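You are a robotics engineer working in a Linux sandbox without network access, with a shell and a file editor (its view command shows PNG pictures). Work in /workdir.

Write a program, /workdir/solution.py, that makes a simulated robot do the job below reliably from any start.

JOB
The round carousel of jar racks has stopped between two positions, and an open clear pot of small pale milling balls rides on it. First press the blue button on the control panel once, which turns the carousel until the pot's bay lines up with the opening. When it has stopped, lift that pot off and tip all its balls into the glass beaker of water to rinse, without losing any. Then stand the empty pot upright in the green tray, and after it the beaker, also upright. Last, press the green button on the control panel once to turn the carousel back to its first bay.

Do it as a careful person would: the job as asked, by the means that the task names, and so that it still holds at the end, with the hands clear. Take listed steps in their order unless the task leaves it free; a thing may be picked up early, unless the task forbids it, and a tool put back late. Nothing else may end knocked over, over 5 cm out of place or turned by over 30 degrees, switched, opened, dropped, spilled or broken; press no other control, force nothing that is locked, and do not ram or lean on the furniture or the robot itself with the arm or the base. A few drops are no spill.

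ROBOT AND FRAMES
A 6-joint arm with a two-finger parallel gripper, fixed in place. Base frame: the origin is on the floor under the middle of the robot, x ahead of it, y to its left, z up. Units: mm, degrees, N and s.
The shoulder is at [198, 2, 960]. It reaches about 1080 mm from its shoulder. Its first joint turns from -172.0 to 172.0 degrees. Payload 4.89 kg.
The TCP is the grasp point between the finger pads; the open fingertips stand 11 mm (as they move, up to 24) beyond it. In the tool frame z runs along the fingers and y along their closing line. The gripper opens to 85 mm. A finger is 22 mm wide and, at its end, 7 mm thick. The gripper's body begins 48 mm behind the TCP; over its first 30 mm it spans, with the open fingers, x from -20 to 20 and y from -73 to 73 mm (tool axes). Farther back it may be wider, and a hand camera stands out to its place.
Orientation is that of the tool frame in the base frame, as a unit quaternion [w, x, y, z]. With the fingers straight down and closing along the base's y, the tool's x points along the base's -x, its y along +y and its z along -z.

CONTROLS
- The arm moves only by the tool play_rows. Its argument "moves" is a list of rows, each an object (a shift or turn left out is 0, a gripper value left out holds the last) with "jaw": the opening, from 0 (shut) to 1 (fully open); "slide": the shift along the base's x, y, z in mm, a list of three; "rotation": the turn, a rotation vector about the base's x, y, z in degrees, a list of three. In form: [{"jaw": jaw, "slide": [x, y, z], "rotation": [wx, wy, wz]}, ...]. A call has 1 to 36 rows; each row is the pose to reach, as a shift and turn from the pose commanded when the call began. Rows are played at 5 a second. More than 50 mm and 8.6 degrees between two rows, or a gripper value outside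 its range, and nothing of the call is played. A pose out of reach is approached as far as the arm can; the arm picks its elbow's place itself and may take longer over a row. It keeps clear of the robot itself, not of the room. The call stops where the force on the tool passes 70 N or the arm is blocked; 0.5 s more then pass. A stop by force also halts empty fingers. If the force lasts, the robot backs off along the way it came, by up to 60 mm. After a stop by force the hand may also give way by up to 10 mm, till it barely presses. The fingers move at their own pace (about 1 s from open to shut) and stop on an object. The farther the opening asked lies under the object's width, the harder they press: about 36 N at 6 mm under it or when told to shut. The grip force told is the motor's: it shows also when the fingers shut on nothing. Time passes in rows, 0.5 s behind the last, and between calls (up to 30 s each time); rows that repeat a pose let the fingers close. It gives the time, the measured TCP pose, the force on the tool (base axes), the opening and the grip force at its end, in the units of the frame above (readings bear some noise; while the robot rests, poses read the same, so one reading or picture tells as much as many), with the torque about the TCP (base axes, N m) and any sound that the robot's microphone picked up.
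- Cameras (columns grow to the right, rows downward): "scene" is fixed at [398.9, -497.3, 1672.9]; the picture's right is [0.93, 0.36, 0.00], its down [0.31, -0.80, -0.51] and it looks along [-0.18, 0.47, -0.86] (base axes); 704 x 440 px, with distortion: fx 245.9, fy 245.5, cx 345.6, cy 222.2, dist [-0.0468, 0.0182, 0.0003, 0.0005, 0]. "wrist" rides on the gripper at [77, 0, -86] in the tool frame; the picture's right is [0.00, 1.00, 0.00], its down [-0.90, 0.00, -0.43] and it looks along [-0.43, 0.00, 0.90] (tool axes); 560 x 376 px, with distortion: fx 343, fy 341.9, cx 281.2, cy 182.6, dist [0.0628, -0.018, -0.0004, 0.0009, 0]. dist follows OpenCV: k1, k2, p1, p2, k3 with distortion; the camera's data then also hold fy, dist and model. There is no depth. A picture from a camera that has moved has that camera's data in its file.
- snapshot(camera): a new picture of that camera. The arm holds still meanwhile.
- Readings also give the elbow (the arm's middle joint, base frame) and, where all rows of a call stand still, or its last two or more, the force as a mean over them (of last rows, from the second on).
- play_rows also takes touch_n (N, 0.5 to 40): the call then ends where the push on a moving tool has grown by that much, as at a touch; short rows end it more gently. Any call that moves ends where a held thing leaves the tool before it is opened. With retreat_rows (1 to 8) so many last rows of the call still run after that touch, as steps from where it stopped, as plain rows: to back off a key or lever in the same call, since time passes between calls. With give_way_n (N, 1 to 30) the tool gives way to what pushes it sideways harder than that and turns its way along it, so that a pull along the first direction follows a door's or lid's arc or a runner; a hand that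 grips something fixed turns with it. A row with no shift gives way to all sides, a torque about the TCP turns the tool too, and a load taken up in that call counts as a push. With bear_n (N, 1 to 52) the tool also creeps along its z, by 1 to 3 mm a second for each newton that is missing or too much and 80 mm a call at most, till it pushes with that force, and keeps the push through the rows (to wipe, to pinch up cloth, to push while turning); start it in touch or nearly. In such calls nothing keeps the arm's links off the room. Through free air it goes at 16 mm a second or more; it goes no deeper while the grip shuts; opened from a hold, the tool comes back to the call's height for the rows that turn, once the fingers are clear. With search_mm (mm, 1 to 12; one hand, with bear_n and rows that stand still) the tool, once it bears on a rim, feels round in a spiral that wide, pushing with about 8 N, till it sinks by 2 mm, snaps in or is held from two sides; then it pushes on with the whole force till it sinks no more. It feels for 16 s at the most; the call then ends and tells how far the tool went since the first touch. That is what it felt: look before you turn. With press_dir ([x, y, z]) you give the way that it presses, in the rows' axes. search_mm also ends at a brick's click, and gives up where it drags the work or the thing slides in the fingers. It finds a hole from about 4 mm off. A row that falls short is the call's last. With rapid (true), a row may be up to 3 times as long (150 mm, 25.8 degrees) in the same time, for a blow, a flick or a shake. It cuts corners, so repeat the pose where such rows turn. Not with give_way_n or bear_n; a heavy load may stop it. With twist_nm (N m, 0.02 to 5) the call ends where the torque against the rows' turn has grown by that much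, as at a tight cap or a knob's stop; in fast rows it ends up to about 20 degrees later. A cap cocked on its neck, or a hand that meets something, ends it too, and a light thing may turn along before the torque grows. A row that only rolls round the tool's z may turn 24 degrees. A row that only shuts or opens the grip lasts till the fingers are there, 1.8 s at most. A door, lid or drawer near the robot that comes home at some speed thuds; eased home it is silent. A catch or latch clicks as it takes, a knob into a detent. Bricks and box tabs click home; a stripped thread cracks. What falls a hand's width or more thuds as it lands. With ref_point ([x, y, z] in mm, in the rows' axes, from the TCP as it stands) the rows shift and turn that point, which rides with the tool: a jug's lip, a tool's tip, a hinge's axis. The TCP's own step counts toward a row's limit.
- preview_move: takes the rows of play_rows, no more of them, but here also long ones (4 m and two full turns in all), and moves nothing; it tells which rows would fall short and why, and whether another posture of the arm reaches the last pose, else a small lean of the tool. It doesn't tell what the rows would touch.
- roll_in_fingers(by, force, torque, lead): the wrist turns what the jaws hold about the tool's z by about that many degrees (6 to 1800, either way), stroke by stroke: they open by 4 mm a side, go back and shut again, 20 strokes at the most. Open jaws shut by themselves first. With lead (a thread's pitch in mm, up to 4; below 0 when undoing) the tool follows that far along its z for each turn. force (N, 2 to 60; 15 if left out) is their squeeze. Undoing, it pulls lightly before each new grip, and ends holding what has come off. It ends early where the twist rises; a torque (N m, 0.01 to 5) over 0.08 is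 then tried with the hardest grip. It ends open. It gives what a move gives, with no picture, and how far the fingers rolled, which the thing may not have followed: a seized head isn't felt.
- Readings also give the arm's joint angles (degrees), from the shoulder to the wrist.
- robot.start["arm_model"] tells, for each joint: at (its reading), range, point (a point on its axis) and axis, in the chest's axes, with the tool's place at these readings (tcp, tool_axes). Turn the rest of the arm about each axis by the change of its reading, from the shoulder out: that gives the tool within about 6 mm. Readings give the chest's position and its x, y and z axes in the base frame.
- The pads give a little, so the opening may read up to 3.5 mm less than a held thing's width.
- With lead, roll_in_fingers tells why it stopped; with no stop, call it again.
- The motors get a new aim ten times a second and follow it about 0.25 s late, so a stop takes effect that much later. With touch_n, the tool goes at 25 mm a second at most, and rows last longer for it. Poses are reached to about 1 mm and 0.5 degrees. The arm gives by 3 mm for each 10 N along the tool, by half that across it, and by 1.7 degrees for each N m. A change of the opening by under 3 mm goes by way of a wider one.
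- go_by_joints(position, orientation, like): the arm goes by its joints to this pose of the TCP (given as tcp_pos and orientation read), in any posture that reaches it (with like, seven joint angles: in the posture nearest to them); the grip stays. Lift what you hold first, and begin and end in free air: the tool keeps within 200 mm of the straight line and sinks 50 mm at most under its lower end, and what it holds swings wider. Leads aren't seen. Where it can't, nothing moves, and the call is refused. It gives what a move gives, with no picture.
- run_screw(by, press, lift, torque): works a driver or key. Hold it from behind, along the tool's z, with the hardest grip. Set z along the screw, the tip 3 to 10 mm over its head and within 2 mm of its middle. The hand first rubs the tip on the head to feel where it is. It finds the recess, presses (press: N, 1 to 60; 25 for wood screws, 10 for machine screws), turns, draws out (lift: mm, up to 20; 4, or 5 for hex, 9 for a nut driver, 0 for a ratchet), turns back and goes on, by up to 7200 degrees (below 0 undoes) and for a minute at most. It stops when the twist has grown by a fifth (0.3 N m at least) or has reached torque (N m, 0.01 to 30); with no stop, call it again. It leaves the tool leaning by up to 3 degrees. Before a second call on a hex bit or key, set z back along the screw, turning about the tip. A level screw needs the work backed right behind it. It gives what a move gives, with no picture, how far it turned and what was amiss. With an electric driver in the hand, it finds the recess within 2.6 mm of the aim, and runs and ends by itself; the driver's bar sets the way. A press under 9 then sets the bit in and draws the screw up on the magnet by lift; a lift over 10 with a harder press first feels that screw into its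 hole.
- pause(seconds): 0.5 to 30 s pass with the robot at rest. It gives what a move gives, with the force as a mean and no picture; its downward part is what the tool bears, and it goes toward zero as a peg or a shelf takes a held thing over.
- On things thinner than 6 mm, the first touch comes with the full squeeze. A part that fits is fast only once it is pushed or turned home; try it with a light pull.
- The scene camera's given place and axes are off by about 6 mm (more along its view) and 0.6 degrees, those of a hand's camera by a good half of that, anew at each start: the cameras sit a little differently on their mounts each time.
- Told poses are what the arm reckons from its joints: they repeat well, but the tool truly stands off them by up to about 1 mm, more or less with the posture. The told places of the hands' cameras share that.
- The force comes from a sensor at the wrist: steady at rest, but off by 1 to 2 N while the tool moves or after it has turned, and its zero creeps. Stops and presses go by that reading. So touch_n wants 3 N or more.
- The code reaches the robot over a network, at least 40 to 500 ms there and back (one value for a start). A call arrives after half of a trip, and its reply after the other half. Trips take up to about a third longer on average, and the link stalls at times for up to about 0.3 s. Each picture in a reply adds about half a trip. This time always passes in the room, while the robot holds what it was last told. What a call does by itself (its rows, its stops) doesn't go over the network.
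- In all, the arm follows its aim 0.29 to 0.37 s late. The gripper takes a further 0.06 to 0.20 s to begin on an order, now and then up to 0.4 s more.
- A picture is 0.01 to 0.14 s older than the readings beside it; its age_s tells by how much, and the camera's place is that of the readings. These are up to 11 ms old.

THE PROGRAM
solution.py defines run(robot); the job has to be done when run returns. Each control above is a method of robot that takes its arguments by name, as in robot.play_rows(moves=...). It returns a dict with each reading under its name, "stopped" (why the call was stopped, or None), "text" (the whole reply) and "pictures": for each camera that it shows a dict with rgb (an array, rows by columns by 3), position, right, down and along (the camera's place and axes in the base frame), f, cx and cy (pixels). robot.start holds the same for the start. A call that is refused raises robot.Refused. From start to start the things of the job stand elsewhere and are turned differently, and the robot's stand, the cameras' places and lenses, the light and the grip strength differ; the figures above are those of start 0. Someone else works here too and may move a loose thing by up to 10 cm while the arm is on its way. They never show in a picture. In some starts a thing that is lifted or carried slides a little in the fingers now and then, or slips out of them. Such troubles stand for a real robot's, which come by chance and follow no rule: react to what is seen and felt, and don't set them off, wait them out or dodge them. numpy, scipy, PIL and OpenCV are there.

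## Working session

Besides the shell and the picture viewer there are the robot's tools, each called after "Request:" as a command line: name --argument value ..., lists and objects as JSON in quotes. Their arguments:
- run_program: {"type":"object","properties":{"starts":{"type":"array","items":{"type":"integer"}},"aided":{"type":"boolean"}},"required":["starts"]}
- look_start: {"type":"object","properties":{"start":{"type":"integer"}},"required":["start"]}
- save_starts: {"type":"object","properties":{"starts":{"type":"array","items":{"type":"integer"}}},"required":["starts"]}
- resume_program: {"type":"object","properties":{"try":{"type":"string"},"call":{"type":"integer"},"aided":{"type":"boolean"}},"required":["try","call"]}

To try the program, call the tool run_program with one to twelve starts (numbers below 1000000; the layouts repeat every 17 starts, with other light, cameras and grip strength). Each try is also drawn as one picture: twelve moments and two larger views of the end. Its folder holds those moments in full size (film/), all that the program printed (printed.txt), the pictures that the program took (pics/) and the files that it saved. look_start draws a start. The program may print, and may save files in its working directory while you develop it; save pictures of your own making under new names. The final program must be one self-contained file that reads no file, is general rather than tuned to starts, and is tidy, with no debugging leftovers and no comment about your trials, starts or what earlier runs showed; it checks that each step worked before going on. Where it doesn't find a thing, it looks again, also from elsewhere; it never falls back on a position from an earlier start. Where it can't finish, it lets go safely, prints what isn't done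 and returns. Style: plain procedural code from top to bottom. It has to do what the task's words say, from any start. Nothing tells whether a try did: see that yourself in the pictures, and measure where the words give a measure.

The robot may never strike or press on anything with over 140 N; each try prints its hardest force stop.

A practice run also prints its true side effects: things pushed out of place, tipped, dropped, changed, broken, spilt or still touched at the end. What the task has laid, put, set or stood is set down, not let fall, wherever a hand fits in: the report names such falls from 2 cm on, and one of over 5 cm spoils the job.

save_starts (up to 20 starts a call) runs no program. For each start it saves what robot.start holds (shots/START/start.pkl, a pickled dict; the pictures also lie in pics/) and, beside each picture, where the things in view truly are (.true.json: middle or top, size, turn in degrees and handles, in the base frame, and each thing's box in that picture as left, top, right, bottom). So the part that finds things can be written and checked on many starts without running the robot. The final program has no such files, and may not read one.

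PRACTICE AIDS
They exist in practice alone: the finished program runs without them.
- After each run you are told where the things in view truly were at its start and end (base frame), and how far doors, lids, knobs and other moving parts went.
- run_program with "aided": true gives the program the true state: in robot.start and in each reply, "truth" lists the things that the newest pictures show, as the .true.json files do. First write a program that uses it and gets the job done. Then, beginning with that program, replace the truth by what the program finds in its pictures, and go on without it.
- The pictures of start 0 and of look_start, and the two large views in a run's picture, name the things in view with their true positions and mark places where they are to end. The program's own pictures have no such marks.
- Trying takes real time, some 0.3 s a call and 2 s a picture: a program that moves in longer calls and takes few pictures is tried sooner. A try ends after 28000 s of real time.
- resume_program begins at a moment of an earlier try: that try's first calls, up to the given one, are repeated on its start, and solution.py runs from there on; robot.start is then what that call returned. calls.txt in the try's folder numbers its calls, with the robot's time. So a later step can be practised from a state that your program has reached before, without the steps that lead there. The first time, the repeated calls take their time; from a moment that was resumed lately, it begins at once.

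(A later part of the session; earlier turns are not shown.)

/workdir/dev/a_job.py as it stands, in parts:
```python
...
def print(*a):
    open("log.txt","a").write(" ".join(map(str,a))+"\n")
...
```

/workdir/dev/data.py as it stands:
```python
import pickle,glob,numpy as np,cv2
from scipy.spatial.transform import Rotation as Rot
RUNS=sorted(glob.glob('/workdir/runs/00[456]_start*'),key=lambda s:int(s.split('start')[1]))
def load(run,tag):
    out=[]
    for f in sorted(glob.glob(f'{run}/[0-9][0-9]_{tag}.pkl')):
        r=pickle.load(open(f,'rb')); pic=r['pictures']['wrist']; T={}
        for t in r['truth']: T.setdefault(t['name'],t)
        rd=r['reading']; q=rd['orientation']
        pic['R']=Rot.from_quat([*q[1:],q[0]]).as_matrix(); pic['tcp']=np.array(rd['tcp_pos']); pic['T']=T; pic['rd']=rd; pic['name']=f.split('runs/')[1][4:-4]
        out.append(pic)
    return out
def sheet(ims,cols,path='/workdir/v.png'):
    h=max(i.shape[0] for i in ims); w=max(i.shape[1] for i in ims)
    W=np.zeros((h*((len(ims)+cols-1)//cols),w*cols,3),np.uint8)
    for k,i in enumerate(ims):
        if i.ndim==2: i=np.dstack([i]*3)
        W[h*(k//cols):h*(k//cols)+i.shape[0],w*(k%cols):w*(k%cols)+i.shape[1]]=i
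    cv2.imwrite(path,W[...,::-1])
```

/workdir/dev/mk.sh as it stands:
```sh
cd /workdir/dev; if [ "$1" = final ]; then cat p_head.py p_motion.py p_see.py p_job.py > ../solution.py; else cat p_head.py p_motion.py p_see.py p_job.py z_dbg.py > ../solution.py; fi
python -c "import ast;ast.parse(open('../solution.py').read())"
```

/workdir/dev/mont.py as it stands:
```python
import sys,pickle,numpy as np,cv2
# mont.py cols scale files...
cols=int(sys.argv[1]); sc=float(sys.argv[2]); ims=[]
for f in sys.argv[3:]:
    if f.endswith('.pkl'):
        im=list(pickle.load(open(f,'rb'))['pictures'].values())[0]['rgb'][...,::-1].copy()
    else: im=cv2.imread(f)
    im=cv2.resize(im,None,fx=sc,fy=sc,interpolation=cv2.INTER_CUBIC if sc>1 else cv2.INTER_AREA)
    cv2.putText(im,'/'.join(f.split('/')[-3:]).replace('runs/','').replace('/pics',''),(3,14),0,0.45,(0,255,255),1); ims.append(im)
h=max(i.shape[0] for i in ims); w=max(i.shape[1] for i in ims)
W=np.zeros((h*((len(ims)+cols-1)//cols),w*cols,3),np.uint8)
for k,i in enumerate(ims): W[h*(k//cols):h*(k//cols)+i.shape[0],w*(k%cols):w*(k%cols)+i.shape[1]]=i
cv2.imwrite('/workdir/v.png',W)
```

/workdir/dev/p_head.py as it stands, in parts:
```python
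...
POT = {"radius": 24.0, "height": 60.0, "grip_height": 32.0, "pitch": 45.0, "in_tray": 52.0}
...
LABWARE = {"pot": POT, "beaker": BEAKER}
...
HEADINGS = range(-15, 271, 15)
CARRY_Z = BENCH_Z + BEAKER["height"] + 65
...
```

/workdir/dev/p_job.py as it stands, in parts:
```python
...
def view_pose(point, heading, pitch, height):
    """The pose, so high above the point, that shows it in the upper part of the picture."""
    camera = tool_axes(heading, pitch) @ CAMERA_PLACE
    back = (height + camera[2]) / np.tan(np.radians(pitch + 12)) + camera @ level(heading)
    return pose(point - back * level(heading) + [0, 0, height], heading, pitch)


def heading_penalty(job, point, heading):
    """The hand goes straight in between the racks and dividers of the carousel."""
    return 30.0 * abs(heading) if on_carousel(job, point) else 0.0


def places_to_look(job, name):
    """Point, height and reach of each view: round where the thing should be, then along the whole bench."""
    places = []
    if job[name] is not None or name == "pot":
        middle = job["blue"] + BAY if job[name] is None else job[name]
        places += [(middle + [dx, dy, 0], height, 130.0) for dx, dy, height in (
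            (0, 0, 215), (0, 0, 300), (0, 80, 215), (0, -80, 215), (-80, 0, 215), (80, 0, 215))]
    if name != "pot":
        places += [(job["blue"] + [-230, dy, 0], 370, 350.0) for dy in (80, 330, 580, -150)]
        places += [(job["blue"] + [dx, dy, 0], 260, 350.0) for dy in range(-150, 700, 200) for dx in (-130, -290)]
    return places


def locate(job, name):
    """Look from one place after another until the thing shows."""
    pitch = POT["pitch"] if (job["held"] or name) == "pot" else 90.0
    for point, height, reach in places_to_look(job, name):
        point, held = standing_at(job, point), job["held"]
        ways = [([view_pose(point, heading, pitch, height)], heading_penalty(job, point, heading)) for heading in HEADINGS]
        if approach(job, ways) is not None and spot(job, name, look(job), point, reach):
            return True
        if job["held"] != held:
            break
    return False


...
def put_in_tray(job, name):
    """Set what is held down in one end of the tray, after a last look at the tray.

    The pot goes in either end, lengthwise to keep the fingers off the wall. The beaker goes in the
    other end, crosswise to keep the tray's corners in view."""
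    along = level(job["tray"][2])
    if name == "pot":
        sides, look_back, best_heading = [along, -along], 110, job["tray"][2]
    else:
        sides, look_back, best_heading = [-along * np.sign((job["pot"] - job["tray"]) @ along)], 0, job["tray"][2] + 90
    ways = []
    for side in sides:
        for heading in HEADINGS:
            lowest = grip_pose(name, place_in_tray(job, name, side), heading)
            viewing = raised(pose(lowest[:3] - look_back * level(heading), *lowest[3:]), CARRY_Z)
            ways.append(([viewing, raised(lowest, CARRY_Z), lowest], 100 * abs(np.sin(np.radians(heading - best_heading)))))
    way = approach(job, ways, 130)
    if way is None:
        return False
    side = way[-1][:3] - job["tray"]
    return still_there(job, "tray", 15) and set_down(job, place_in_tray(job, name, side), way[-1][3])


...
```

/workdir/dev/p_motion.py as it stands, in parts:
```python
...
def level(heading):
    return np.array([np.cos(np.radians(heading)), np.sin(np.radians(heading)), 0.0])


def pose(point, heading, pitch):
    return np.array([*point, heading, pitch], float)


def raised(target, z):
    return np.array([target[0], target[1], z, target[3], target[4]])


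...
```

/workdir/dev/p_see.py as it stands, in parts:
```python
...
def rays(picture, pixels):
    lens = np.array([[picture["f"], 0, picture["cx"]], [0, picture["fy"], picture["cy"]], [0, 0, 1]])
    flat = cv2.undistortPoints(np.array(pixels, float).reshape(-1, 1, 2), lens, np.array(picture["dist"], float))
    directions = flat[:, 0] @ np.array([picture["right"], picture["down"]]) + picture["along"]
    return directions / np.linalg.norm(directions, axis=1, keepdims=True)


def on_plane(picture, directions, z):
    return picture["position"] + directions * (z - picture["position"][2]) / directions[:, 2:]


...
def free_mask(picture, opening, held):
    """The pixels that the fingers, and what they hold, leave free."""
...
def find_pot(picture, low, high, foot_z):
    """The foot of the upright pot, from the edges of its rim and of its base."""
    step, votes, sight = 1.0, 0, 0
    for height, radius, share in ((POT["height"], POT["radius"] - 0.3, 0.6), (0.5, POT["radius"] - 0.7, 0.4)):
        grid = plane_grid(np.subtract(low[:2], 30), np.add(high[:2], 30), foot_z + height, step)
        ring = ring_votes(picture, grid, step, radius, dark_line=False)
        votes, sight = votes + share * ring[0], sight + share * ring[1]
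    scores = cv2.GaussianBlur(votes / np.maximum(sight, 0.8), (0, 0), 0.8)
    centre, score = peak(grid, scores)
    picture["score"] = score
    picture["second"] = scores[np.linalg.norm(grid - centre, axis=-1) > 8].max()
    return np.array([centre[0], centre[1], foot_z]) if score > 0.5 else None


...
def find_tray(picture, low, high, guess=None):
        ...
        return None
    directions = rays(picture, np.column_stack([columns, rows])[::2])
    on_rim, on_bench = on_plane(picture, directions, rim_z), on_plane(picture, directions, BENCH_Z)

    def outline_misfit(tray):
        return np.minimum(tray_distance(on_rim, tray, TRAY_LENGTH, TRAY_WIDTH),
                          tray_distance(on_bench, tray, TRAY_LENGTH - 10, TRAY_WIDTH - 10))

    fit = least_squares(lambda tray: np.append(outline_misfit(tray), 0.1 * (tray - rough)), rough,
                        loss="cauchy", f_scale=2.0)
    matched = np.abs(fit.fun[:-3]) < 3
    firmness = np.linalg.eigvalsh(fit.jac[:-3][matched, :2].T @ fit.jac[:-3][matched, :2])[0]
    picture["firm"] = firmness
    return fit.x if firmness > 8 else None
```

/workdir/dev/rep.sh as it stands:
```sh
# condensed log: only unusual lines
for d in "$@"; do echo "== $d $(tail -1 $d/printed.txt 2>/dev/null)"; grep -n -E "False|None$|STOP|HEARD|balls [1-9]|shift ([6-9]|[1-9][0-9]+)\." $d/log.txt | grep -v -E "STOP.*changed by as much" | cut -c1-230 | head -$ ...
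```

View /workdir/v.png

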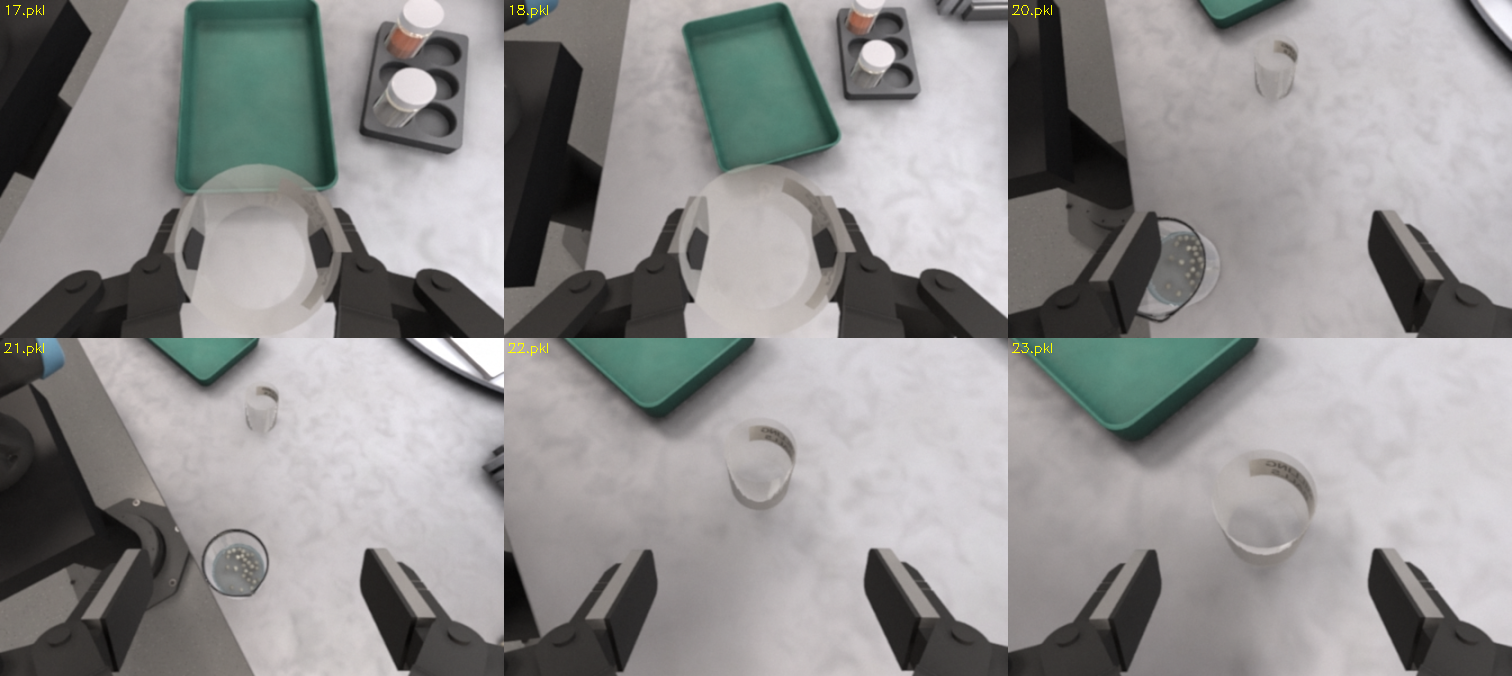

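```bash
cd /workdir/dev; cat > t_see.py <<'E'
from data import *
import sys,time
exec(open('p_head.py').read()+open('p_motion.py').read()+open('p_see.py').read()+open('p_job.py').read())
np.set_printoptions(suppress=True,linewidth=220,precision=2)
MOUNT=pickle.load(open('mount.pkl','rb'))
def prep(p,w,held):
    p['shade']=np.log(p['rgb'].astype(np.float32).mean(axis=2)+12); p['free']=free_mask(p,w,held); return p
def L(run,tag):
    out=[]
    for p in load(run,tag):
        p['position']=p['position']+p['R']@MOUNT.get(run,np.zeros(3)); p['axes']=p['R']; w=p['rd']['grip_width']
        out.append(prep(p,w,'pot' if abs(w-47)<3 else 'beaker' if abs(w-70.4)<1 else None))
    return out
def U(path):
    r=pickle.load(open(path,'rb')); p=r['pictures']['wrist']; p['job']=r['job']; p['rd']=r['reading']
    return prep(p,r['reading']['grip_width'],r['job']['held'])
def foot(T,n): return np.array([*T[n]['centre'][:2],T[n]['foot_top_z'][0]])
E
cat > t8.py <<'E'
from t_see import *
for n in (20,21,22,23,24):
    p=U(f'../runs/008_start22/{n}.pkl'); c=np.array([469,-197.]); r=find_pot(p,c-130,c+130,850); print(n,r,round(p['score'],2),round(p['second'],2))
from collections import defaultdict
E=defaultdict(list)
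for run in RUNS:
    for tag in ('bkfar','trayfar','bktop','potout','back'):
        p=L(run,tag)[0]; c=on_plane(p,rays(p,[[280,110]]),850)[0]
        find_pot(p,c-130,c+130,850); E[tag].append(p['score'])
    for tag in ('potfar','pot130','potleft','bkleft'):
        p=L(run,tag)[0]; c=foot(p['T'],'ball pot')
        r=find_pot(p,c-130,c+130,c[2]); E[tag].append(p['score']); E[tag+'2'].append(p['second'])
for k,v in E.items(): print(k,np.sort(v))
E
python t8.py
```

```text
20 None 0.48 0.28
21 [ 468. -199.  850.] 0.51 0.29
22 [ 470. -198.  850.] 0.51 0.35
23 [ 469. -199.  850.] 0.51 0.3
24 [ 470. -198.  850.] 0.59 0.38
bkfar [0.26 0.32 0.32 0.32 0.33 0.33 0.33 0.34 0.34 0.34 0.35 0.35 0.36 0.37 0.37 0.4  0.49]
trayfar [0.3  0.31 0.33 0.33 0.33 0.34 0.35 0.36 0.37 0.38 0.39 0.43 0.44 0.5  0.52 0.55 0.56]
bktop [0.41 0.42 0.43 0.43 0.43 0.44 0.45 0.45 0.46 0.46 0.47 0.47 0.47 0.48 0.49 0.49 0.51]
potout [0.31 0.32 0.33 0.33 0.33 0.33 0.34 0.34 0.35 0.35 0.35 0.36 0.38 0.38 0.39 0.39 0.39]
back [0.33 0.34 0.34 0.36 0.36 0.38 0.38 0.39 0.39 0.39 0.4  0.4  0.4  0.42 0.43 0.43 0.48]
potfar [0.58 0.58 0.64 0.64 0.65 0.66 0.69 0.71 0.74 0.74 0.75 0.75 0.75 0.76 0.76 0.77 0.77]
potfar2 [0.35 0.36 0.37 0.39 0.43 0.43 0.44 0.44 0.45 0.46 0.47 0.47 0.48 0.5  0.53 0.54 0.55]
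pot130 [0.69 0.7  0.72 0.73 0.74 0.74 0.75 0.75 0.75 0.76 0.76 0.76 0.76 0.77 0.77 0.79 0.8 ]
pot1302 [0.34 0.35 0.35 0.35 0.36 0.38 0.39 0.4  0.4  0.42 0.43 0.44 0.44 0.45 0.46 0.48 0.49]
potleft [0.72 0.73 0.75 0.79 0.79 0.8  0.81 0.81 0.84 0.84 0.84 0.84 0.85 0.86 0.87 0.88 0.91]
potleft2 [0.28 0.31 0.31 0.32 0.33 0.34 0.35 0.37 0.37 0.37 0.37 0.39 0.39 0.39 0.41 0.43 0.45]
bkleft [0.5  0.52 0.55 0.55 0.56 0.57 0.62 0.69 0.74 0.75 0.76 0.76 0.78 0.79 0.8  0.82 0.82]
bkleft2 [0.35 0.36 0.37 0.37 0.37 0.37 0.38 0.38 0.39 0.39 0.41 0.42 0.42 0.43 0.43 0.45 0.46]
```

```bash
cd /workdir/dev; python - <<'E'
s=open('p_see.py').read()
s=s.replace('if score > 0.5 else None','if score > 0.43 else None')
a=s.index('    fit = least_squares(lambda tray')
s=s[:a]+'''    return least_squares(lambda tray: np.append(outline_misfit(tray), 0.1 * (tray - rough)), rough,
                         loss="cauchy", f_scale=2.0).x


'''
open('p_see.py','w').write(s)
s=open('p_job.py').read()
s=s.replace('''        sides, look_back, best_heading = [along, -along], 110, job["tray"][2]
    else:
        sides, look_back, best_heading = [-along * np.sign((job["pot"] - job["tray"]) @ along)], 0, job["tray"][2] + 90
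''','''        sides, best_heading = [along, -along], job["tray"][2]
    else:
        sides, best_heading = [-along * np.sign((job["pot"] - job["tray"]) @ along)], job["tray"][2] + 90
''')
s=s.replace('''            viewing = raised(pose(lowest[:3] - look_back * level(heading), *lowest[3:]), CARRY_Z)
            ways.append(([viewing, raised(lowest, CARRY_Z), lowest], 100 * abs(np.sin(np.radians(heading - best_heading)))))
''','''            viewing = pose(job["tray"] - 110 * level(heading), *lowest[3:]) if name == "pot" else lowest
            ways.append(([raised(viewing, CARRY_Z), raised(lowest, CARRY_Z), lowest],
                         100 * abs(np.sin(np.radians(heading - best_heading)))))
''')
s=s.replace('''(job["blue"] + [-230, dy, 0], 370, 350.0) for dy in (80, 330, 580, -150)]''','''(job["blue"] + [-170, dy, 0], 380, 350.0) for dy in (100, 380, 650, -120)]''')
s=s.replace('''(job["blue"] + [dx, dy, 0], 260, 350.0) for dy in range(-150, 700, 200) for dx in (-130, -290)]''','''(job["blue"] + [dx, dy, 0], 260, 350.0) for dy in range(-100, 800, 200) for dx in (-90, -270)]''')
s=s.replace('''    pitch = POT["pitch"] if (job["held"] or name) == "pot" else 90.0
''','''    pitch = LABWARE[job["held"]]["pitch"] if job["held"] else POT["pitch"] if name == "pot" else 70.0
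''')
s=s.replace('''        ways = [([view_pose(point, heading, pitch, height)], heading_penalty(job, point, heading)) for heading in HEADINGS]
''','''        ways = [([view_pose(point, heading, pitch, height)],
                 heading_penalty(job, point, heading) + (reach > 200) * abs(heading)) for heading in HEADINGS]
''')
open('p_job.py','w').write(s)
E
sh mk.sh
```

```text
(no output)
```

Request:
run_program --starts '[24,25,26,27,28,29,30,31,32,33]'

```text
start 24: the program ran to its end; ended at 146 s after 80 calls; force stops 0; side effects: none; picture: runs/009_start24/film.png
truly, at the start (base frame, mm): back button middle [652.0, -575.0, 1018.0], slid to -0.0 (shut 0.0, open 4.0); ball pot middle [856.0, -63.0, 913.0], turned 60.0 degrees; lab beaker middle [369.0, -210.0, 897.0], turned 90.0 degrees; jar tray top [527.0, -193.0, 854.0], turned -77.0 degrees; next button middle [652.0, -630.0, 1018.0], slid to -0.0 (shut 0.0, open 4.0); jar tray middle [527.0, -193.0, 864.0], turned -77.0 degrees; jar lid middle [591.0, -25.0, 901.0], turned -50.0 degrees; sample jar middle [591.0, -25.0, 878.0], turned -50.0 degrees; jar lid middle [591.0, 55.0, 901.0], turned -90.0 degrees
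truly, at the end (base frame, mm): back button middle [652.0, -575.0, 1018.0], slid to -0.0 (shut 0.0, open 4.0); ball pot middle [540.0, -245.0, 884.0], turned -145.0 degrees; lab beaker middle [520.0, -147.0, 901.0], turned -165.0 degrees; jar tray top [527.0, -193.0, 854.0], turned -77.0 degrees; next button middle [652.0, -630.0, 1018.0], slid to -0.0 (shut 0.0, open 4.0); cell light switch middle [647.0, -685.0, 1016.0], turned to 90.0 degrees (shut 0.0, open 90.0); emergency stop button middle [630.0, -740.0, 1093.0], slid to 0.0 (shut 0.0, open 8.0); cell power switch middle [648.0, -740.0, 1016.0], turned to 90.0 degrees (shut 0.0, open 90.0); crucible middle [583.0, -695.0, 872.0], turned -90.0 degrees; crucible middle [583.0, -740.0, 872.0], turned -53.0 degrees; firing tray middle [585.0, -720.0, 857.0], turned -92.0 degrees; jar mixer middle [545.0, -945.0, 900.0], turned -90.0 degrees
truly, parts that move: back button slides from 0 (shut) to 4 (open) mm: -0 at the start, -0 to 3.1 on the way, -0 at the end; next button slides from 0 (shut) to 4 (open) mm: -0 at the start, -0 to 3.1 on the way, -0 at the end; emergency stop button slides from 0 (shut) to 8 (open) mm: 0 at the start, 0 to 0 on the way, 0 at the end; cell light switch turns from 0 (shut) to 90 (open) degrees: 90 at the start, 90 to 90 on the way, 90 at the end; cell power switch turns from 0 (shut) to 90 (open) degrees: 90 at the start, 90 to 90 on the way, 90 at the end
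Done.

start 25: the program ran to its end; ended at 139 s after 81 calls; force stops 0; side effects: none; picture: runs/009_start25/film.png
truly, at the start (base frame, mm): back button middle [602.0, -575.0, 1018.0], slid to -0.0 (shut 0.0, open 4.0); ball pot middle [825.0, -32.0, 913.0], turned -142.0 degrees; lab beaker middle [373.0, -518.0, 897.0], turned 157.0 degrees; jar tray top [356.0, -213.0, 854.0], turned -117.0 degrees; next button middle [602.0, -630.0, 1018.0], slid to -0.0 (shut 0.0, open 4.0); jar tray middle [356.0, -213.0, 864.0], turned -117.0 degrees
truly, at the end (base frame, mm): back button middle [602.0, -575.0, 1018.0], slid to -0.0 (shut 0.0, open 4.0); ball pot middle [331.0, -259.0, 884.0], turned -31.0 degrees; lab beaker middle [378.0, -172.0, 901.0], turned 162.0 degrees; jar tray top [356.0, -213.0, 854.0], turned -117.0 degrees; next button middle [602.0, -630.0, 1018.0], slid to -0.0 (shut 0.0, open 4.0); cell light switch middle [597.0, -685.0, 1016.0], turned to 90.0 degrees (shut 0.0, open 90.0); emergency stop button middle [580.0, -740.0, 1093.0], slid to 0.0 (shut 0.0, open 8.0); cell power switch middle [598.0, -740.0, 1016.0], turned to 90.0 degrees (shut 0.0, open 90.0); crucible middle [533.0, -695.0, 872.0], turned -90.0 degrees; crucible middle [533.0, -740.0, 872.0], turned -53.0 degrees; firing tray middle [535.0, -720.0, 857.0], turned -92.0 degrees; mixer hood middle [500.0, -945.0, 977.0], turned to -0.0 degrees (shut 0.0, open 80.0); mixer cup middle [500.0, -945.0, 940.0], turned to -0.0 degrees (shut 0.0, open 360.0); jar mixer middle [495.0, -945.0, 900.0], turned -90.0 degrees; mixer start button middle [384.0, -953.0, 890.0], slid to -0.0 (shut 0.0, open 4.0); jar tray middle [356.0, -213.0, 864.0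], turned -117.0 degrees
truly, parts that move: back button slides from 0 (shut) to 4 (open) mm: -0 at the start, -0 to 3.2 on the way, -0 at the end; next button slides from 0 (shut) to 4 (open) mm: -0 at the start, -0 to 3.3 on the way, -0 at the end; emergency stop button slides from 0 (shut) to 8 (open) mm: 0 at the start, 0 to 0 on the way, 0 at the end; cell light switch turns from 0 (shut) to 90 (open) degrees: 90 at the start, 90 to 90 on the way, 90 at the end; cell power switch turns from 0 (shut) to 90 (open) degrees: 90 at the start, 90 to 90 on the way, 90 at the end; mixer hood turns from 0 (shut) to 80 (open) degrees: -0 at the start, -0 to -0 on the way, -0 at the end; mixer cup turns from 0 (shut) to 360 (open) degrees: -0 at the start, -0 to -0 on the way, -0 at the end; mixer start button slides from 0 (shut) to 4 (open) mm: -0 at the start, -0 to -0 on the way, -0 at the end
Done.

start 26: the program ran to its end; ended at 154 s after 79 calls; force stops 0; side effects: none; picture: runs/009_start26/film.png
truly, at the start (base frame, mm): back button middle [602.0, -575.0, 1018.0], slid to -0.0 (shut 0.0, open 4.0); ball pot middle [801.0, -64.0, 913.0], turned -2.0 degrees; lab beaker middle [350.0, -177.0, 897.0], turned 116.0 degrees; jar tray top [568.0, -180.0, 854.0], turned 29.0 degrees; next button middle [602.0, -630.0, 1018.0], slid to -0.0 (shut 0.0, open 4.0); jar tray middle [568.0, -180.0, 864.0], turned 29.0 degrees; jar lid middle [541.0, -25.0, 901.0], turned -50.0 degrees
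truly, at the end (base frame, mm): back button middle [602.0, -575.0, 1018.0], slid to -0.0 (shut 0.0, open 4.0); ball pot middle [521.0, -208.0, 884.0], turned 75.0 degrees; lab beaker middle [609.0, -159.0, 901.0], turned 115.0 degrees; jar tray top [568.0, -180.0, 854.0], turned 29.0 degrees; next button middle [602.0, -630.0, 1018.0], slid to -0.0 (shut 0.0, open 4.0); cell light switch middle [597.0, -685.0, 1016.0], turned to 90.0 degrees (shut 0.0, open 90.0); emergency stop button middle [580.0, -740.0, 1093.0], slid to 0.0 (shut 0.0, open 8.0); cell power switch middle [598.0, -740.0, 1016.0], turned to 90.0 degrees (shut 0.0, open 90.0); crucible middle [533.0, -695.0, 872.0], turned -90.0 degrees; crucible middle [533.0, -740.0, 872.0], turned -53.0 degrees; firing tray middle [535.0, -720.0, 857.0], turned -92.0 degrees; jar mixer middle [495.0, -945.0, 900.0], turned -90.0 degrees
truly, parts that move: back button slides from 0 (shut) to 4 (open) mm: -0 at the start, -0 to 3.3 on the way, -0 at the end; next button slides from 0 (shut) to 4 (open) mm: -0 at the start, -0 to 3.1 on the way, -0 at the end; emergency stop button slides from 0 (shut) to 8 (open) mm: 0 at the start, 0 to 0 on the way, 0 at the end; cell light switch turns from 0 (shut) to 90 (open) degrees: 90 at the start, 90 to 90 on the way, 90 at the end; cell power switch turns from 0 (shut) to 90 (open) degrees: 90 at the start, 90 to 90 on the way, 90 at the end
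Done.

start 27: the program ran to its end; ended at 135 s after 79 calls; force stops 0; side effects: none; picture: runs/009_start27/film.png
truly, at the start (base frame, mm): back button middle [602.0, -525.0, 1018.0], slid to -0.0 (shut 0.0, open 4.0); ball pot middle [811.0, -1.0, 913.0], turned -50.0 degrees; lab beaker middle [359.0, -528.0, 897.0], turned 151.0 degrees; jar tray top [443.0, -223.0, 854.0], turned 60.0 degrees; next button middle [602.0, -580.0, 1018.0], slid to -0.0 (shut 0.0, open 4.0); ethanol pump middle [595.0, 300.0, 1046.0], slid to -0.0 (shut 0.0, open 20.0); jar lid middle [541.0, 25.0, 901.0], turned -50.0 degrees; jar lid middle [541.0, 105.0, 901.0], turned -90.0 degrees; sample jar middle [541.0, 25.0, 878.0], turned -50.0 degrees; slurry jar middle [541.0, 105.0, 878.0], turned -90.0 degrees; transfer rack middle [560.0, 65.0, 858.0], turned -90.0 degrees
truly, at the end (base frame, mm): back button middle [602.0, -525.0, 1018.0], slid to -0.0 (shut 0.0, open 4.0); ball pot middle [417.0, -267.0, 884.0], turned 54.0 degrees; lab beaker middle [466.0, -184.0, 901.0], turned 166.0 degrees; jar tray top [443.0, -223.0, 854.0], turned 60.0 degrees; next button middle [602.0, -580.0, 1018.0], slid to -0.0 (shut 0.0, open 4.0); cell light switch middle [597.0, -635.0, 1016.0], turned to 90.0 degrees (shut 0.0, open 90.0); emergency stop button middle [580.0, -690.0, 1093.0], slid to 0.0 (shut 0.0, open 8.0); cell power switch middle [598.0, -690.0, 1016.0], turned to 90.0 degrees (shut 0.0, open 90.0); crucible middle [533.0, -645.0, 872.0], turned -90.0 degrees; crucible middle [533.0, -690.0, 872.0], turned -53.0 degrees; firing tray middle [535.0, -670.0, 857.0], turned -92.0 degrees; jar tray middle [443.0, -223.0, 864.0], turned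 60.0 degrees; jar mixer middle [495.0, -895.0, 900.0], turned -90.0 degrees
truly, parts that move: back button slides from 0 (shut) to 4 (open) mm: -0 at the start, -0 to 3.1 on the way, -0 at the end; next button slides from 0 (shut) to 4 (open) mm: -0 at the start, -0 to 3.2 on the way, -0 at the end; ethanol pump slides from 0 (shut) to 20 (open) mm: -0 at the start, -0 to -0 on the way, -0 at the end; cell light switch turns from 0 (shut) to 90 (open) degrees: 90 at the start, 90 to 90 on the way, 90 at the end; emergency stop button slides from 0 (shut) to 8 (open) mm: 0 at the start, 0 to 0 on the way, 0 at the end; cell power switch turns from 0 (shut) to 90 (open) degrees: 90 at the start, 90 to 90 on the way, 90 at the end; mixer start button slides from 0 (shut) to 4 (open) mm: -0 at the start, -0 to -0 on the way, -0 at the end; mixer hood turns from 0 (shut) to 80 (open) degrees: -0 at the start, -0 to -0 on the way, -0 at the end
Done.

start 28: the program ran to its end; ended at 153 s after 80 calls; force stops 0; side effects: none; picture: runs/009_start28/film.png
truly, at the start (base frame, mm): back button middle [652.0, -475.0, 1018.0], slid to -0.0 (shut 0.0, open 4.0); ball pot middle [848.0, 44.0, 913.0], turned -106.0 degrees; lab beaker middle [356.0, -503.0, 897.0], turned -85.0 degrees; jar tray top [399.0, -26.0, 854.0], turned 125.0 degrees; next button middle [652.0, -530.0, 1018.0], slid to -0.0 (shut 0.0, open 4.0)
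truly, at the end (base frame, mm): back button middle [652.0, -475.0, 1018.0], slid to -0.0 (shut 0.0, open 4.0); ball pot middle [430.0, -67.0, 884.0], turned 65.0 degrees; lab beaker middle [371.0, 15.0, 901.0], turned 25.0 degrees; jar tray top [399.0, -26.0, 854.0], turned 125.0 degrees; next button middle [652.0, -530.0, 1018.0], slid to -0.0 (shut 0.0, open 4.0); cell light switch middle [647.0, -585.0, 1016.0], turned to 90.0 degrees (shut 0.0, open 90.0); emergency stop button middle [630.0, -640.0, 1093.0], slid to 0.0 (shut 0.0, open 8.0); cell power switch middle [648.0, -640.0, 1016.0], turned to 90.0 degrees (shut 0.0, open 90.0); crucible middle [583.0, -595.0, 872.0], turned -90.0 degrees; crucible middle [583.0, -640.0, 872.0], turned -53.0 degrees; firing tray middle [585.0, -620.0, 857.0], turned -92.0 degrees; jar mixer middle [545.0, -845.0, 900.0], turned -90.0 degrees
truly, parts that move: back button slides from 0 (shut) to 4 (open) mm: -0 at the start, -0 to 3.2 on the way, -0 at the end; next button slides from 0 (shut) to 4 (open) mm: -0 at the start, -0 to 3.3 on the way, -0 at the end; cell light switch turns from 0 (shut) to 90 (open) degrees: 90 at the start, 90 to 90 on the way, 90 at the end; emergency stop button slides from 0 (shut) to 8 (open) mm: 0 at the start, 0 to 0 on the way, 0 at the end; cell power switch turns from 0 (shut) to 90 (open) degrees: 90 at the start, 90 to 90 on the way, 90 at the end; ethanol pump slides from 0 (shut) to 20 (open) mm: -0 at the start, -0 to -0 on the way, -0 at the end
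Done.

start 29: the program ran to its end; ended at 142 s after 85 calls; force stops 0; side effects: none; picture: runs/009_start29/film.png
truly, at the start (base frame, mm): back button middle [602.0, -525.0, 1018.0], slid to -0.0 (shut 0.0, open 4.0); ball pot middle [794.0, -2.0, 913.0], turned 78.0 degrees; lab beaker middle [357.0, -160.0, 897.0], turned -110.0 degrees; jar tray top [597.0, -136.0, 854.0], turned -81.0 degrees; next button middle [602.0, -580.0, 1018.0], slid to -0.0 (shut 0.0, open 4.0)
truly, at the end (base frame, mm): back button middle [602.0, -525.0, 1018.0], slid to -0.0 (shut 0.0, open 4.0); ball pot middle [607.0, -188.0, 884.0], turned -150.0 degrees; lab beaker middle [590.0, -92.0, 901.0], turned -165.0 degrees; jar tray top [597.0, -136.0, 854.0], turned -81.0 degrees; next button middle [602.0, -580.0, 1018.0], slid to -0.0 (shut 0.0, open 4.0); cell light switch middle [597.0, -635.0, 1016.0], turned to 90.0 degrees (shut 0.0, open 90.0); emergency stop button middle [580.0, -690.0, 1093.0], slid to 0.0 (shut 0.0, open 8.0); cell power switch middle [598.0, -690.0, 1016.0], turned to 90.0 degrees (shut 0.0, open 90.0); crucible middle [533.0, -645.0, 872.0], turned -90.0 degrees; crucible middle [533.0, -690.0, 872.0], turned -53.0 degrees; firing tray middle [535.0, -670.0, 857.0], turned -92.0 degrees; jar mixer middle [495.0, -895.0, 900.0], turned -90.0 degrees
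truly, parts that move: back button slides from 0 (shut) to 4 (open) mm: -0 at the start, -0 to 2.9 on the way, -0 at the end; next button slides from 0 (shut) to 4 (open) mm: -0 at the start, -0 to 3.1 on the way, -0 at the end; emergency stop button slides from 0 (shut) to 8 (open) mm: 0 at the start, 0 to 0 on the way, 0 at the end; cell light switch turns from 0 (shut) to 90 (open) degrees: 90 at the start, 90 to 90 on the way, 90 at the end; cell power switch turns from 0 (shut) to 90 (open) degrees: 90 at the start, 90 to 90 on the way, 90 at the end; ethanol pump slides from 0 (shut) to 20 (open) mm: -0 at the start, -0 to -0 on the way, -0 at the end
Done.

start 30: the program ran to its end; ended at 133 s after 79 calls; force stops 0; side effects: none; picture: runs/009_start30/film.png
truly, at the start (base frame, mm): back button middle [602.0, -575.0, 1018.0], slid to -0.0 (shut 0.0, open 4.0); ball pot middle [825.0, -37.0, 913.0], turned -36.0 degrees; lab beaker middle [295.0, -336.0, 897.0], turned 164.0 degrees; jar tray top [518.0, -417.0, 854.0], turned -45.0 degrees; next button middle [602.0, -630.0, 1018.0], slid to -0.0 (shut 0.0, open 4.0); jar lid middle [541.0, -25.0, 901.0], turned -50.0 degrees; jar lid middle [541.0, 55.0, 901.0], turned -90.0 degrees
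truly, at the end (base frame, mm): back button middle [602.0, -575.0, 1018.0], slid to -0.0 (shut 0.0, open 4.0); ball pot middle [556.0, -454.0, 884.0], turned 29.0 degrees; lab beaker middle [487.0, -385.0, 901.0], turned -141.0 degrees; jar tray top [518.0, -417.0, 854.0], turned -45.0 degrees; next button middle [602.0, -630.0, 1018.0], slid to -0.0 (shut 0.0, open 4.0); cell light switch middle [597.0, -685.0, 1016.0], turned to 90.0 degrees (shut 0.0, open 90.0); emergency stop button middle [580.0, -740.0, 1093.0], slid to 0.0 (shut 0.0, open 8.0); cell power switch middle [598.0, -740.0, 1016.0], turned to 90.0 degrees (shut 0.0, open 90.0); crucible middle [533.0, -695.0, 872.0], turned -90.0 degrees; crucible middle [533.0, -740.0, 872.0], turned -53.0 degrees; jar tray middle [518.0, -417.0, 864.0], turned -45.0 degrees; firing tray middle [535.0, -720.0, 857.0], turned -92.0 degrees; mixer hood middle [500.0, -945.0, 977.0], turned to -0.0 degrees (shut 0.0, open 80.0); jar mixer middle [495.0, -945.0, 900.0], turned -90.0 degrees
truly, parts that move: back button slides from 0 (shut) to 4 (open) mm: -0 at the start, -0 to 3 on the way, -0 at the end; next button slides from 0 (shut) to 4 (open) mm: -0 at the start, -0 to 3.1 on the way, -0 at the end; emergency stop button slides from 0 (shut) to 8 (open) mm: 0 at the start, 0 to 0 on the way, 0 at the end; cell light switch turns from 0 (shut) to 90 (open) degrees: 90 at the start, 90 to 90 on the way, 90 at the end; cell power switch turns from 0 (shut) to 90 (open) degrees: 90 at the start, 90 to 90 on the way, 90 at the end; mixer hood turns from 0 (shut) to 80 (open) degrees: -0 at the start, -0 to -0 on the way, -0 at the end
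Done.

start 31: the program ran to its end; ended at 97 s after 56 calls; force stops 0; side effects: ball pot tipped; picture: runs/009_start31/film.png
truly, at the start (base frame, mm): back button middle [702.0, -475.0, 1018.0], slid to -0.0 (shut 0.0, open 4.0); ball pot middle [922.0, 59.0, 913.0], turned -171.0 degrees; lab beaker middle [508.0, -538.0, 897.0], turned 49.0 degrees; jar tray top [465.0, -45.0, 854.0], turned -13.0 degrees; next button middle [702.0, -530.0, 1018.0], slid to -0.0 (shut 0.0, open 4.0); jar tray middle [465.0, -45.0, 864.0], turned -13.0 degrees
truly, at the end (base frame, mm): ball pot middle [443.0, -235.0, 874.0], turned -145.0 degrees; lab beaker middle [508.0, -538.0, 897.0], turned 49.0 degrees; jar tray top [465.0, -45.0, 854.0], turned -13.0 degrees; emergency stop button middle [680.0, -640.0, 1093.0], slid to 0.0 (shut 0.0, open 8.0); cell power switch middle [698.0, -640.0, 1016.0], turned to 90.0 degrees (shut 0.0, open 90.0); firing tray middle [635.0, -620.0, 857.0], turned -92.0 degrees; jar tray middle [465.0, -45.0, 864.0], turned -13.0 degrees
truly, parts that move: back button slides from 0 (shut) to 4 (open) mm: -0 at the start, -0 to 3.1 on the way, -0 at the end; next button slides from 0 (shut) to 4 (open) mm: -0 at the start, -0 to -0 on the way, -0 at the end; emergency stop button slides from 0 (shut) to 8 (open) mm: 0 at the start, 0 to 0 on the way, 0 at the end; cell light switch turns from 0 (shut) to 90 (open) degrees: 90 at the start, 90 to 90 on the way, 90 at the end; cell power switch turns from 0 (shut) to 90 (open) degrees: 90 at the start, 90 to 90 on the way, 90 at the end; mixer hood turns from 0 (shut) to 80 (open) degrees: -0 at the start, -0 to -0 on the way, -0 at the end; mixer cup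 turns from 0 (shut) to 360 (open) degrees: -0 at the start, -0 to -0 on the way, -0 at the end; mixer start button slides from 0 (shut) to 4 (open) mm: -0 at the start, -0 to -0 on the way, -0 at the end
Not done: standing the pot in the tray; standing the beaker in the tray; turning the carousel back with the green button.

start 32: the program ran to its end; ended at 147 s after 80 calls; force stops 0; side effects: none; picture: runs/009_start32/film.png
truly, at the start (base frame, mm): back button middle [652.0, -525.0, 1018.0], slid to -0.0 (shut 0.0, open 4.0); ball pot middle [861.0, -1.0, 913.0], turned -50.0 degrees; lab beaker middle [316.0, -274.0, 897.0], turned -51.0 degrees; jar tray top [603.0, -301.0, 854.0], turned 20.0 degrees; next button middle [652.0, -580.0, 1018.0], slid to -0.0 (shut 0.0, open 4.0); jar tray middle [603.0, -301.0, 864.0], turned 20.0 degrees
truly, at the end (base frame, mm): back button middle [652.0, -525.0, 1018.0], slid to -0.0 (shut 0.0, open 4.0); ball pot middle [556.0, -316.0, 884.0], turned -150.0 degrees; lab beaker middle [647.0, -283.0, 901.0], turned -76.0 degrees; jar tray top [603.0, -301.0, 854.0], turned 20.0 degrees; next button middle [652.0, -580.0, 1018.0], slid to -0.0 (shut 0.0, open 4.0); cell light switch middle [647.0, -635.0, 1016.0], turned to 90.0 degrees (shut 0.0, open 90.0); emergency stop button middle [630.0, -690.0, 1093.0], slid to 0.0 (shut 0.0, open 8.0); cell power switch middle [648.0, -690.0, 1016.0], turned to 90.0 degrees (shut 0.0, open 90.0); crucible middle [583.0, -645.0, 872.0], turned -90.0 degrees; crucible middle [583.0, -690.0, 872.0], turned -53.0 degrees; firing tray middle [585.0, -670.0, 857.0], turned -92.0 degrees; jar tray middle [603.0, -301.0, 864.0], turned 20.0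 degrees; jar mixer middle [545.0, -895.0, 900.0], turned -90.0 degrees
truly, parts that move: back button slides from 0 (shut) to 4 (open) mm: -0 at the start, -0 to 3.2 on the way, -0 at the end; next button slides from 0 (shut) to 4 (open) mm: -0 at the start, -0 to 3.2 on the way, -0 at the end; emergency stop button slides from 0 (shut) to 8 (open) mm: 0 at the start, 0 to 0 on the way, 0 at the end; cell light switch turns from 0 (shut) to 90 (open) degrees: 90 at the start, 90 to 90 on the way, 90 at the end; cell power switch turns from 0 (shut) to 90 (open) degrees: 90 at the start, 90 to 90 on the way, 90 at the end
Done.

start 33: the program ran to its end; ended at 194 s after 92 calls; force stops 0; side effects: none; picture: runs/009_start33/film.png
truly, at the start (base frame, mm): back button middle [602.0, -475.0, 1018.0], slid to -0.0 (shut 0.0, open 4.0); ball pot middle [829.0, 54.0, 913.0], turned -8.0 degrees; lab beaker middle [345.0, -499.0, 897.0], turned 92.0 degrees; jar tray top [619.0, -274.0, 854.0], turned -78.0 degrees; next button middle [602.0, -530.0, 1018.0], slid to -0.0 (shut 0.0, open 4.0)
truly, at the end (base frame, mm): back button middle [602.0, -475.0, 1018.0], slid to -0.0 (shut 0.0, open 4.0); ball pot middle [608.0, -225.0, 884.0], turned 75.0 degrees; lab beaker middle [632.0, -316.0, 901.0], turned 143.0 degrees; jar tray top [619.0, -274.0, 854.0], turned -78.0 degrees; next button middle [602.0, -530.0, 1018.0], slid to -0.0 (shut 0.0, open 4.0); cell light switch middle [597.0, -585.0, 1016.0], turned to 90.0 degrees (shut 0.0, open 90.0); emergency stop button middle [580.0, -640.0, 1093.0], slid to 0.0 (shut 0.0, open 8.0); cell power switch middle [598.0, -640.0, 1016.0], turned to 90.0 degrees (shut 0.0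, open 90.0); crucible middle [533.0, -595.0, 872.0], turned -90.0 degrees; crucible middle [533.0, -640.0, 872.0], turned -53.0 degrees; firing tray middle [535.0, -620.0, 857.0], turned -92.0 degrees; jar tray middle [619.0, -274.0, 864.0], turned -78.0 degrees; jar mixer middle [495.0, -845.0, 900.0], turned -90.0 degrees
truly, parts that move: back button slides from 0 (shut) to 4 (open) mm: -0 at the start, -0 to 3 on the way, -0 at the end; next button slides from 0 (shut) to 4 (open) mm: -0 at the start, -0 to 2.9 on the way, -0 at the end; cell light switch turns from 0 (shut) to 90 (open) degrees: 90 at the start, 90 to 90 on the way, 90 at the end; emergency stop button slides from 0 (shut) to 8 (open) mm: 0 at the start, 0 to 0 on the way, 0 at the end; cell power switch turns from 0 (shut) to 90 (open) degrees: 90 at the start, 90 to 90 on the way, 90 at the end; ethanol pump slides from 0 (shut) to 20 (open) mm: -0 at the start, -0 to -0 on the way, -0 at the end; mixer hood turns from 0 (shut) to 80 (open) degrees: -0 at the start, -0 to -0 on the way, -0 at the end; mixer cup turns from 0 (shut) to 360 (open) degrees: -0 at the start, -0 to -0 on the way, -0 at the end
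Done.
```

```bash
cd /workdir/runs; N=10 sh ../dev/rep.sh 009_start2* 009_start3[023]; sed -n '/> tip_pot/,$p' 009_start31/log.txt | cut -c1-260;  sed -n '/> tip_pot/,$p' 009_start33/log.txt | cut -c1-200 | head -50
```

```text
== 009_start24 Done.
23:  #9 spot pot True [853.5, -339.6, 883.0] score 0.68 shift 6.3 reach 130.0 
36:  #16 spot tray True [528.5, -198.8, 102.8] score 0.59 shift 8.5 reach 130.0 
== 009_start25 Done.
== 009_start26 Done.
== 009_start27 Done.
== 009_start28 Done.
== 009_start29 Done.
5:  #2 spot tray False None score 0.05 shift None reach 350.0 
7:  #3 spot tray False None score 0.08 shift None reach 350.0 
== 009_start30 Done.
== 009_start32 Done.
== 009_start33 Done.
5:  #2 spot tray False None score 0.06 shift None reach 350.0 
7:  #3 spot tray False None score 0.05 shift None reach 350.0 
9:  #4 spot tray False None score 0.01 shift None reach 350.0 
11:  #5 spot tray False None score 0.01 shift None reach 350.0 
13:  #6 spot tray False None score 0.10 shift None reach 350.0 
15:  #7 spot tray False None score 0.00 shift None reach 350.0 
> tip_pot [] t 51.1
  approach [457.6, -623.4, 1010.0, 60.0, 45.0]
  #12 spot beaker True [509.6, -537.1, 850.0] score 0.97 shift 2.0 reach 130.0 230
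  #13 spot beaker True [509.7, -536.8, 850.0] score 1.00 shift 0.4 reach 130.0 220
  #14 spot beaker True [509.3, -537.1, 850.0] score 0.99 shift 0.6 reach 130.0 30
  #15 balls 0
< tip_pot True  w 46.8
> put_in_tray ['pot'] t 72.5
  STOP t 77.8 [534.5, -180.3, 1008.9, 125.9, 44.8] w 36.0 F [-0.1, 0.9, 3.8] thud stopped in row 21: the held thing left the tool; the commanded pose is now the measured one
  approach None
< put_in_tray False  w 36.0
> pick_up ['pot'] t 77.8
  > locate ['pot'] t 79.6
    approach [534.5, -388.4, 1065.0, 90.0, 45.0]
    #16 spot pot False [534.5, -180.3, 850.0] score 0.25 shift 0.0 reach 130.0 
    approach [466.4, -434.6, 1150.0, 75.0, 45.0]
    #17 spot pot False [534.5, -180.3, 850.0] score 0.26 shift 0.0 reach 130.0 
    approach [534.5, -308.4, 1069.0, 90.0, 45.0]
    #18 spot pot False [534.5, -180.3, 850.0] score 0.30 shift 0.0 reach 130.0 
    approach [480.6, -461.3, 1065.0, 75.0, 45.0]
    #19 spot pot False [534.5, -180.3, 850.0] score 0.32 shift 0.0 reach 130.0 
    approach [454.5, -388.4, 1065.0, 90.0, 45.0]
    #20 spot pot False [534.5, -180.3, 850.0] score 0.37 shift 0.0 reach 130.0 
    approach [560.6, -381.3, 1065.0, 75.0, 45.0]
    #21 spot pot False [534.5, -180.3, 850.0] score 0.27 shift 0.0 reach 130.0 
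  < locate False  w 85.2
< pick_up False  w 85.2
> let_go [] t 95.0
< let_go None  w 85.2
> tip_pot [] t 84.6
  approach [294.5, -582.7, 1010.0, 60.0, 45.0]
  #18 spot beaker True [345.5, -497.9, 850.0] score 0.99 shift 2.0 reach 130.0 270
  #19 spot beaker True [345.8, -497.3, 850.0] score 0.98 shift 0.7 reach 130.0 270
  #20 spot beaker True [345.2, -498.2, 850.0] score 0.83 shift 1.1 reach 130.0 270
  #21 balls 0
< tip_pot True  w 46.4
> put_in_tray ['pot'] t 109.2
  approach [524.6, -329.8, 1010.0, 30.0, 45.0]
  #22 spot tray True [617.3, -276.2, 102.0] score 0.74 shift 2.9 reach 130.0 
  STOP t 123.1 [606.5, -225.2, 891.1, 30.0, 45.1] w 46.4 F [0.1, -0.6, 0.6]  stopped in row 17: the force on the tool changed by as much as was asked; the commanded pose now lies on the row's line, as
< put_in_tray True  w 68.3
> stands_in_tray ['pot'] t 127.7
  #23 spot tray True [618.9, -275.6, 102.1] score 0.61 shift 1.8 reach 130.0 
  #23 spot pot True [606.4, -225.4, 854.0] score 0.81 shift 0.0 reach 60 
< stands_in_tray True  w 68.3
> pick_up ['beaker'] t 127.7
  > locate ['beaker'] t 130.1
    approach [260.0, -475.4, 1065.0, -15.0, 70.0]
    #24 spot beaker True [344.0, -496.6, 850.0] score 0.96 shift 2.0 reach 130.0 270
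  < locate True  w 85.3
  approach [344.0, -496.6, 1046.0, 90.0, 90.0]
  #25 spot beaker True [346.3, -497.2, 850.0] score 0.92 shift 2.4 reach 130.0 270
  #26 spot beaker True [346.4, -497.0, 850.0] score 0.90 shift 0.2 reach 130.0 270
< pick_up True  w 69.9
> put_in_tray ['beaker'] t 151.5
  approach [628.2, -318.6, 1010.0, 135.0, 90.0]
  #27 spot tray True [620.4, -272.1, 103.2] score 0.38 shift 3.8 reach 130.0 
  STOP t 162.9 [630.6, -314.3, 925.9, 134.7, 90.0] w 69.7 F [0.1, -0.1, -1.8]  stopped in row 19: the force on the tool changed by as much as was asked; the commanded pose now lies on the row's line, 
< put_in_tray True  w 84.8
> stands_in_tray ['beaker'] t 167.3
  #28 spot tray True [620.4, -272.8, 102.6] score 0.28 shift 0.7 reach 130.0 
  #28 spot beaker True [633.6, -314.8, 854.0] score 0.70 shift 3.2 reach 60 340
< stands_in_tray True  w 84.8
> press_button ['green'] t 167.3
  approach [422.3, -475.0, 1098.3, 0.0, 30.0]
  STOP t 186.1 [573.9, -529.9, 1021.3, -0.2, 29.7] w 0.0 F [-3.5, 1.0, 0.5] click stopped in row 11: the force on the tool changed by as much as was asked; the commanded pose now lies on the row's lin
  change #31-#32 0.0720
  change #32-#33 0.0000
  change #29-#33 0.0742
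< press_button True ('blue', [602.3, -475.0, 1017.9], 'mount', [0.8, -0.4, -3.0], 0.78) w 0.0
```

```bash
cd /workdir/runs/009_start31; python ../../dev/mont.py 3 0.9 12.pkl 15.pkl 16.pkl 17.pkl 18.pkl 20.pkl ../009_start33/02.pkl ../009_start33/03.pkl ../009_start33/01.pkl; sed -n 38,44p calls.txt | cut -c1-200
```

```text
38 66.8 s play_rows
39 68.1 s pause
40 72.5 s play_rows
41 72.6 s snapshot
42 77.8 s play_rows
43 79.6 s play_rows
44 82.3 s play_rows
```

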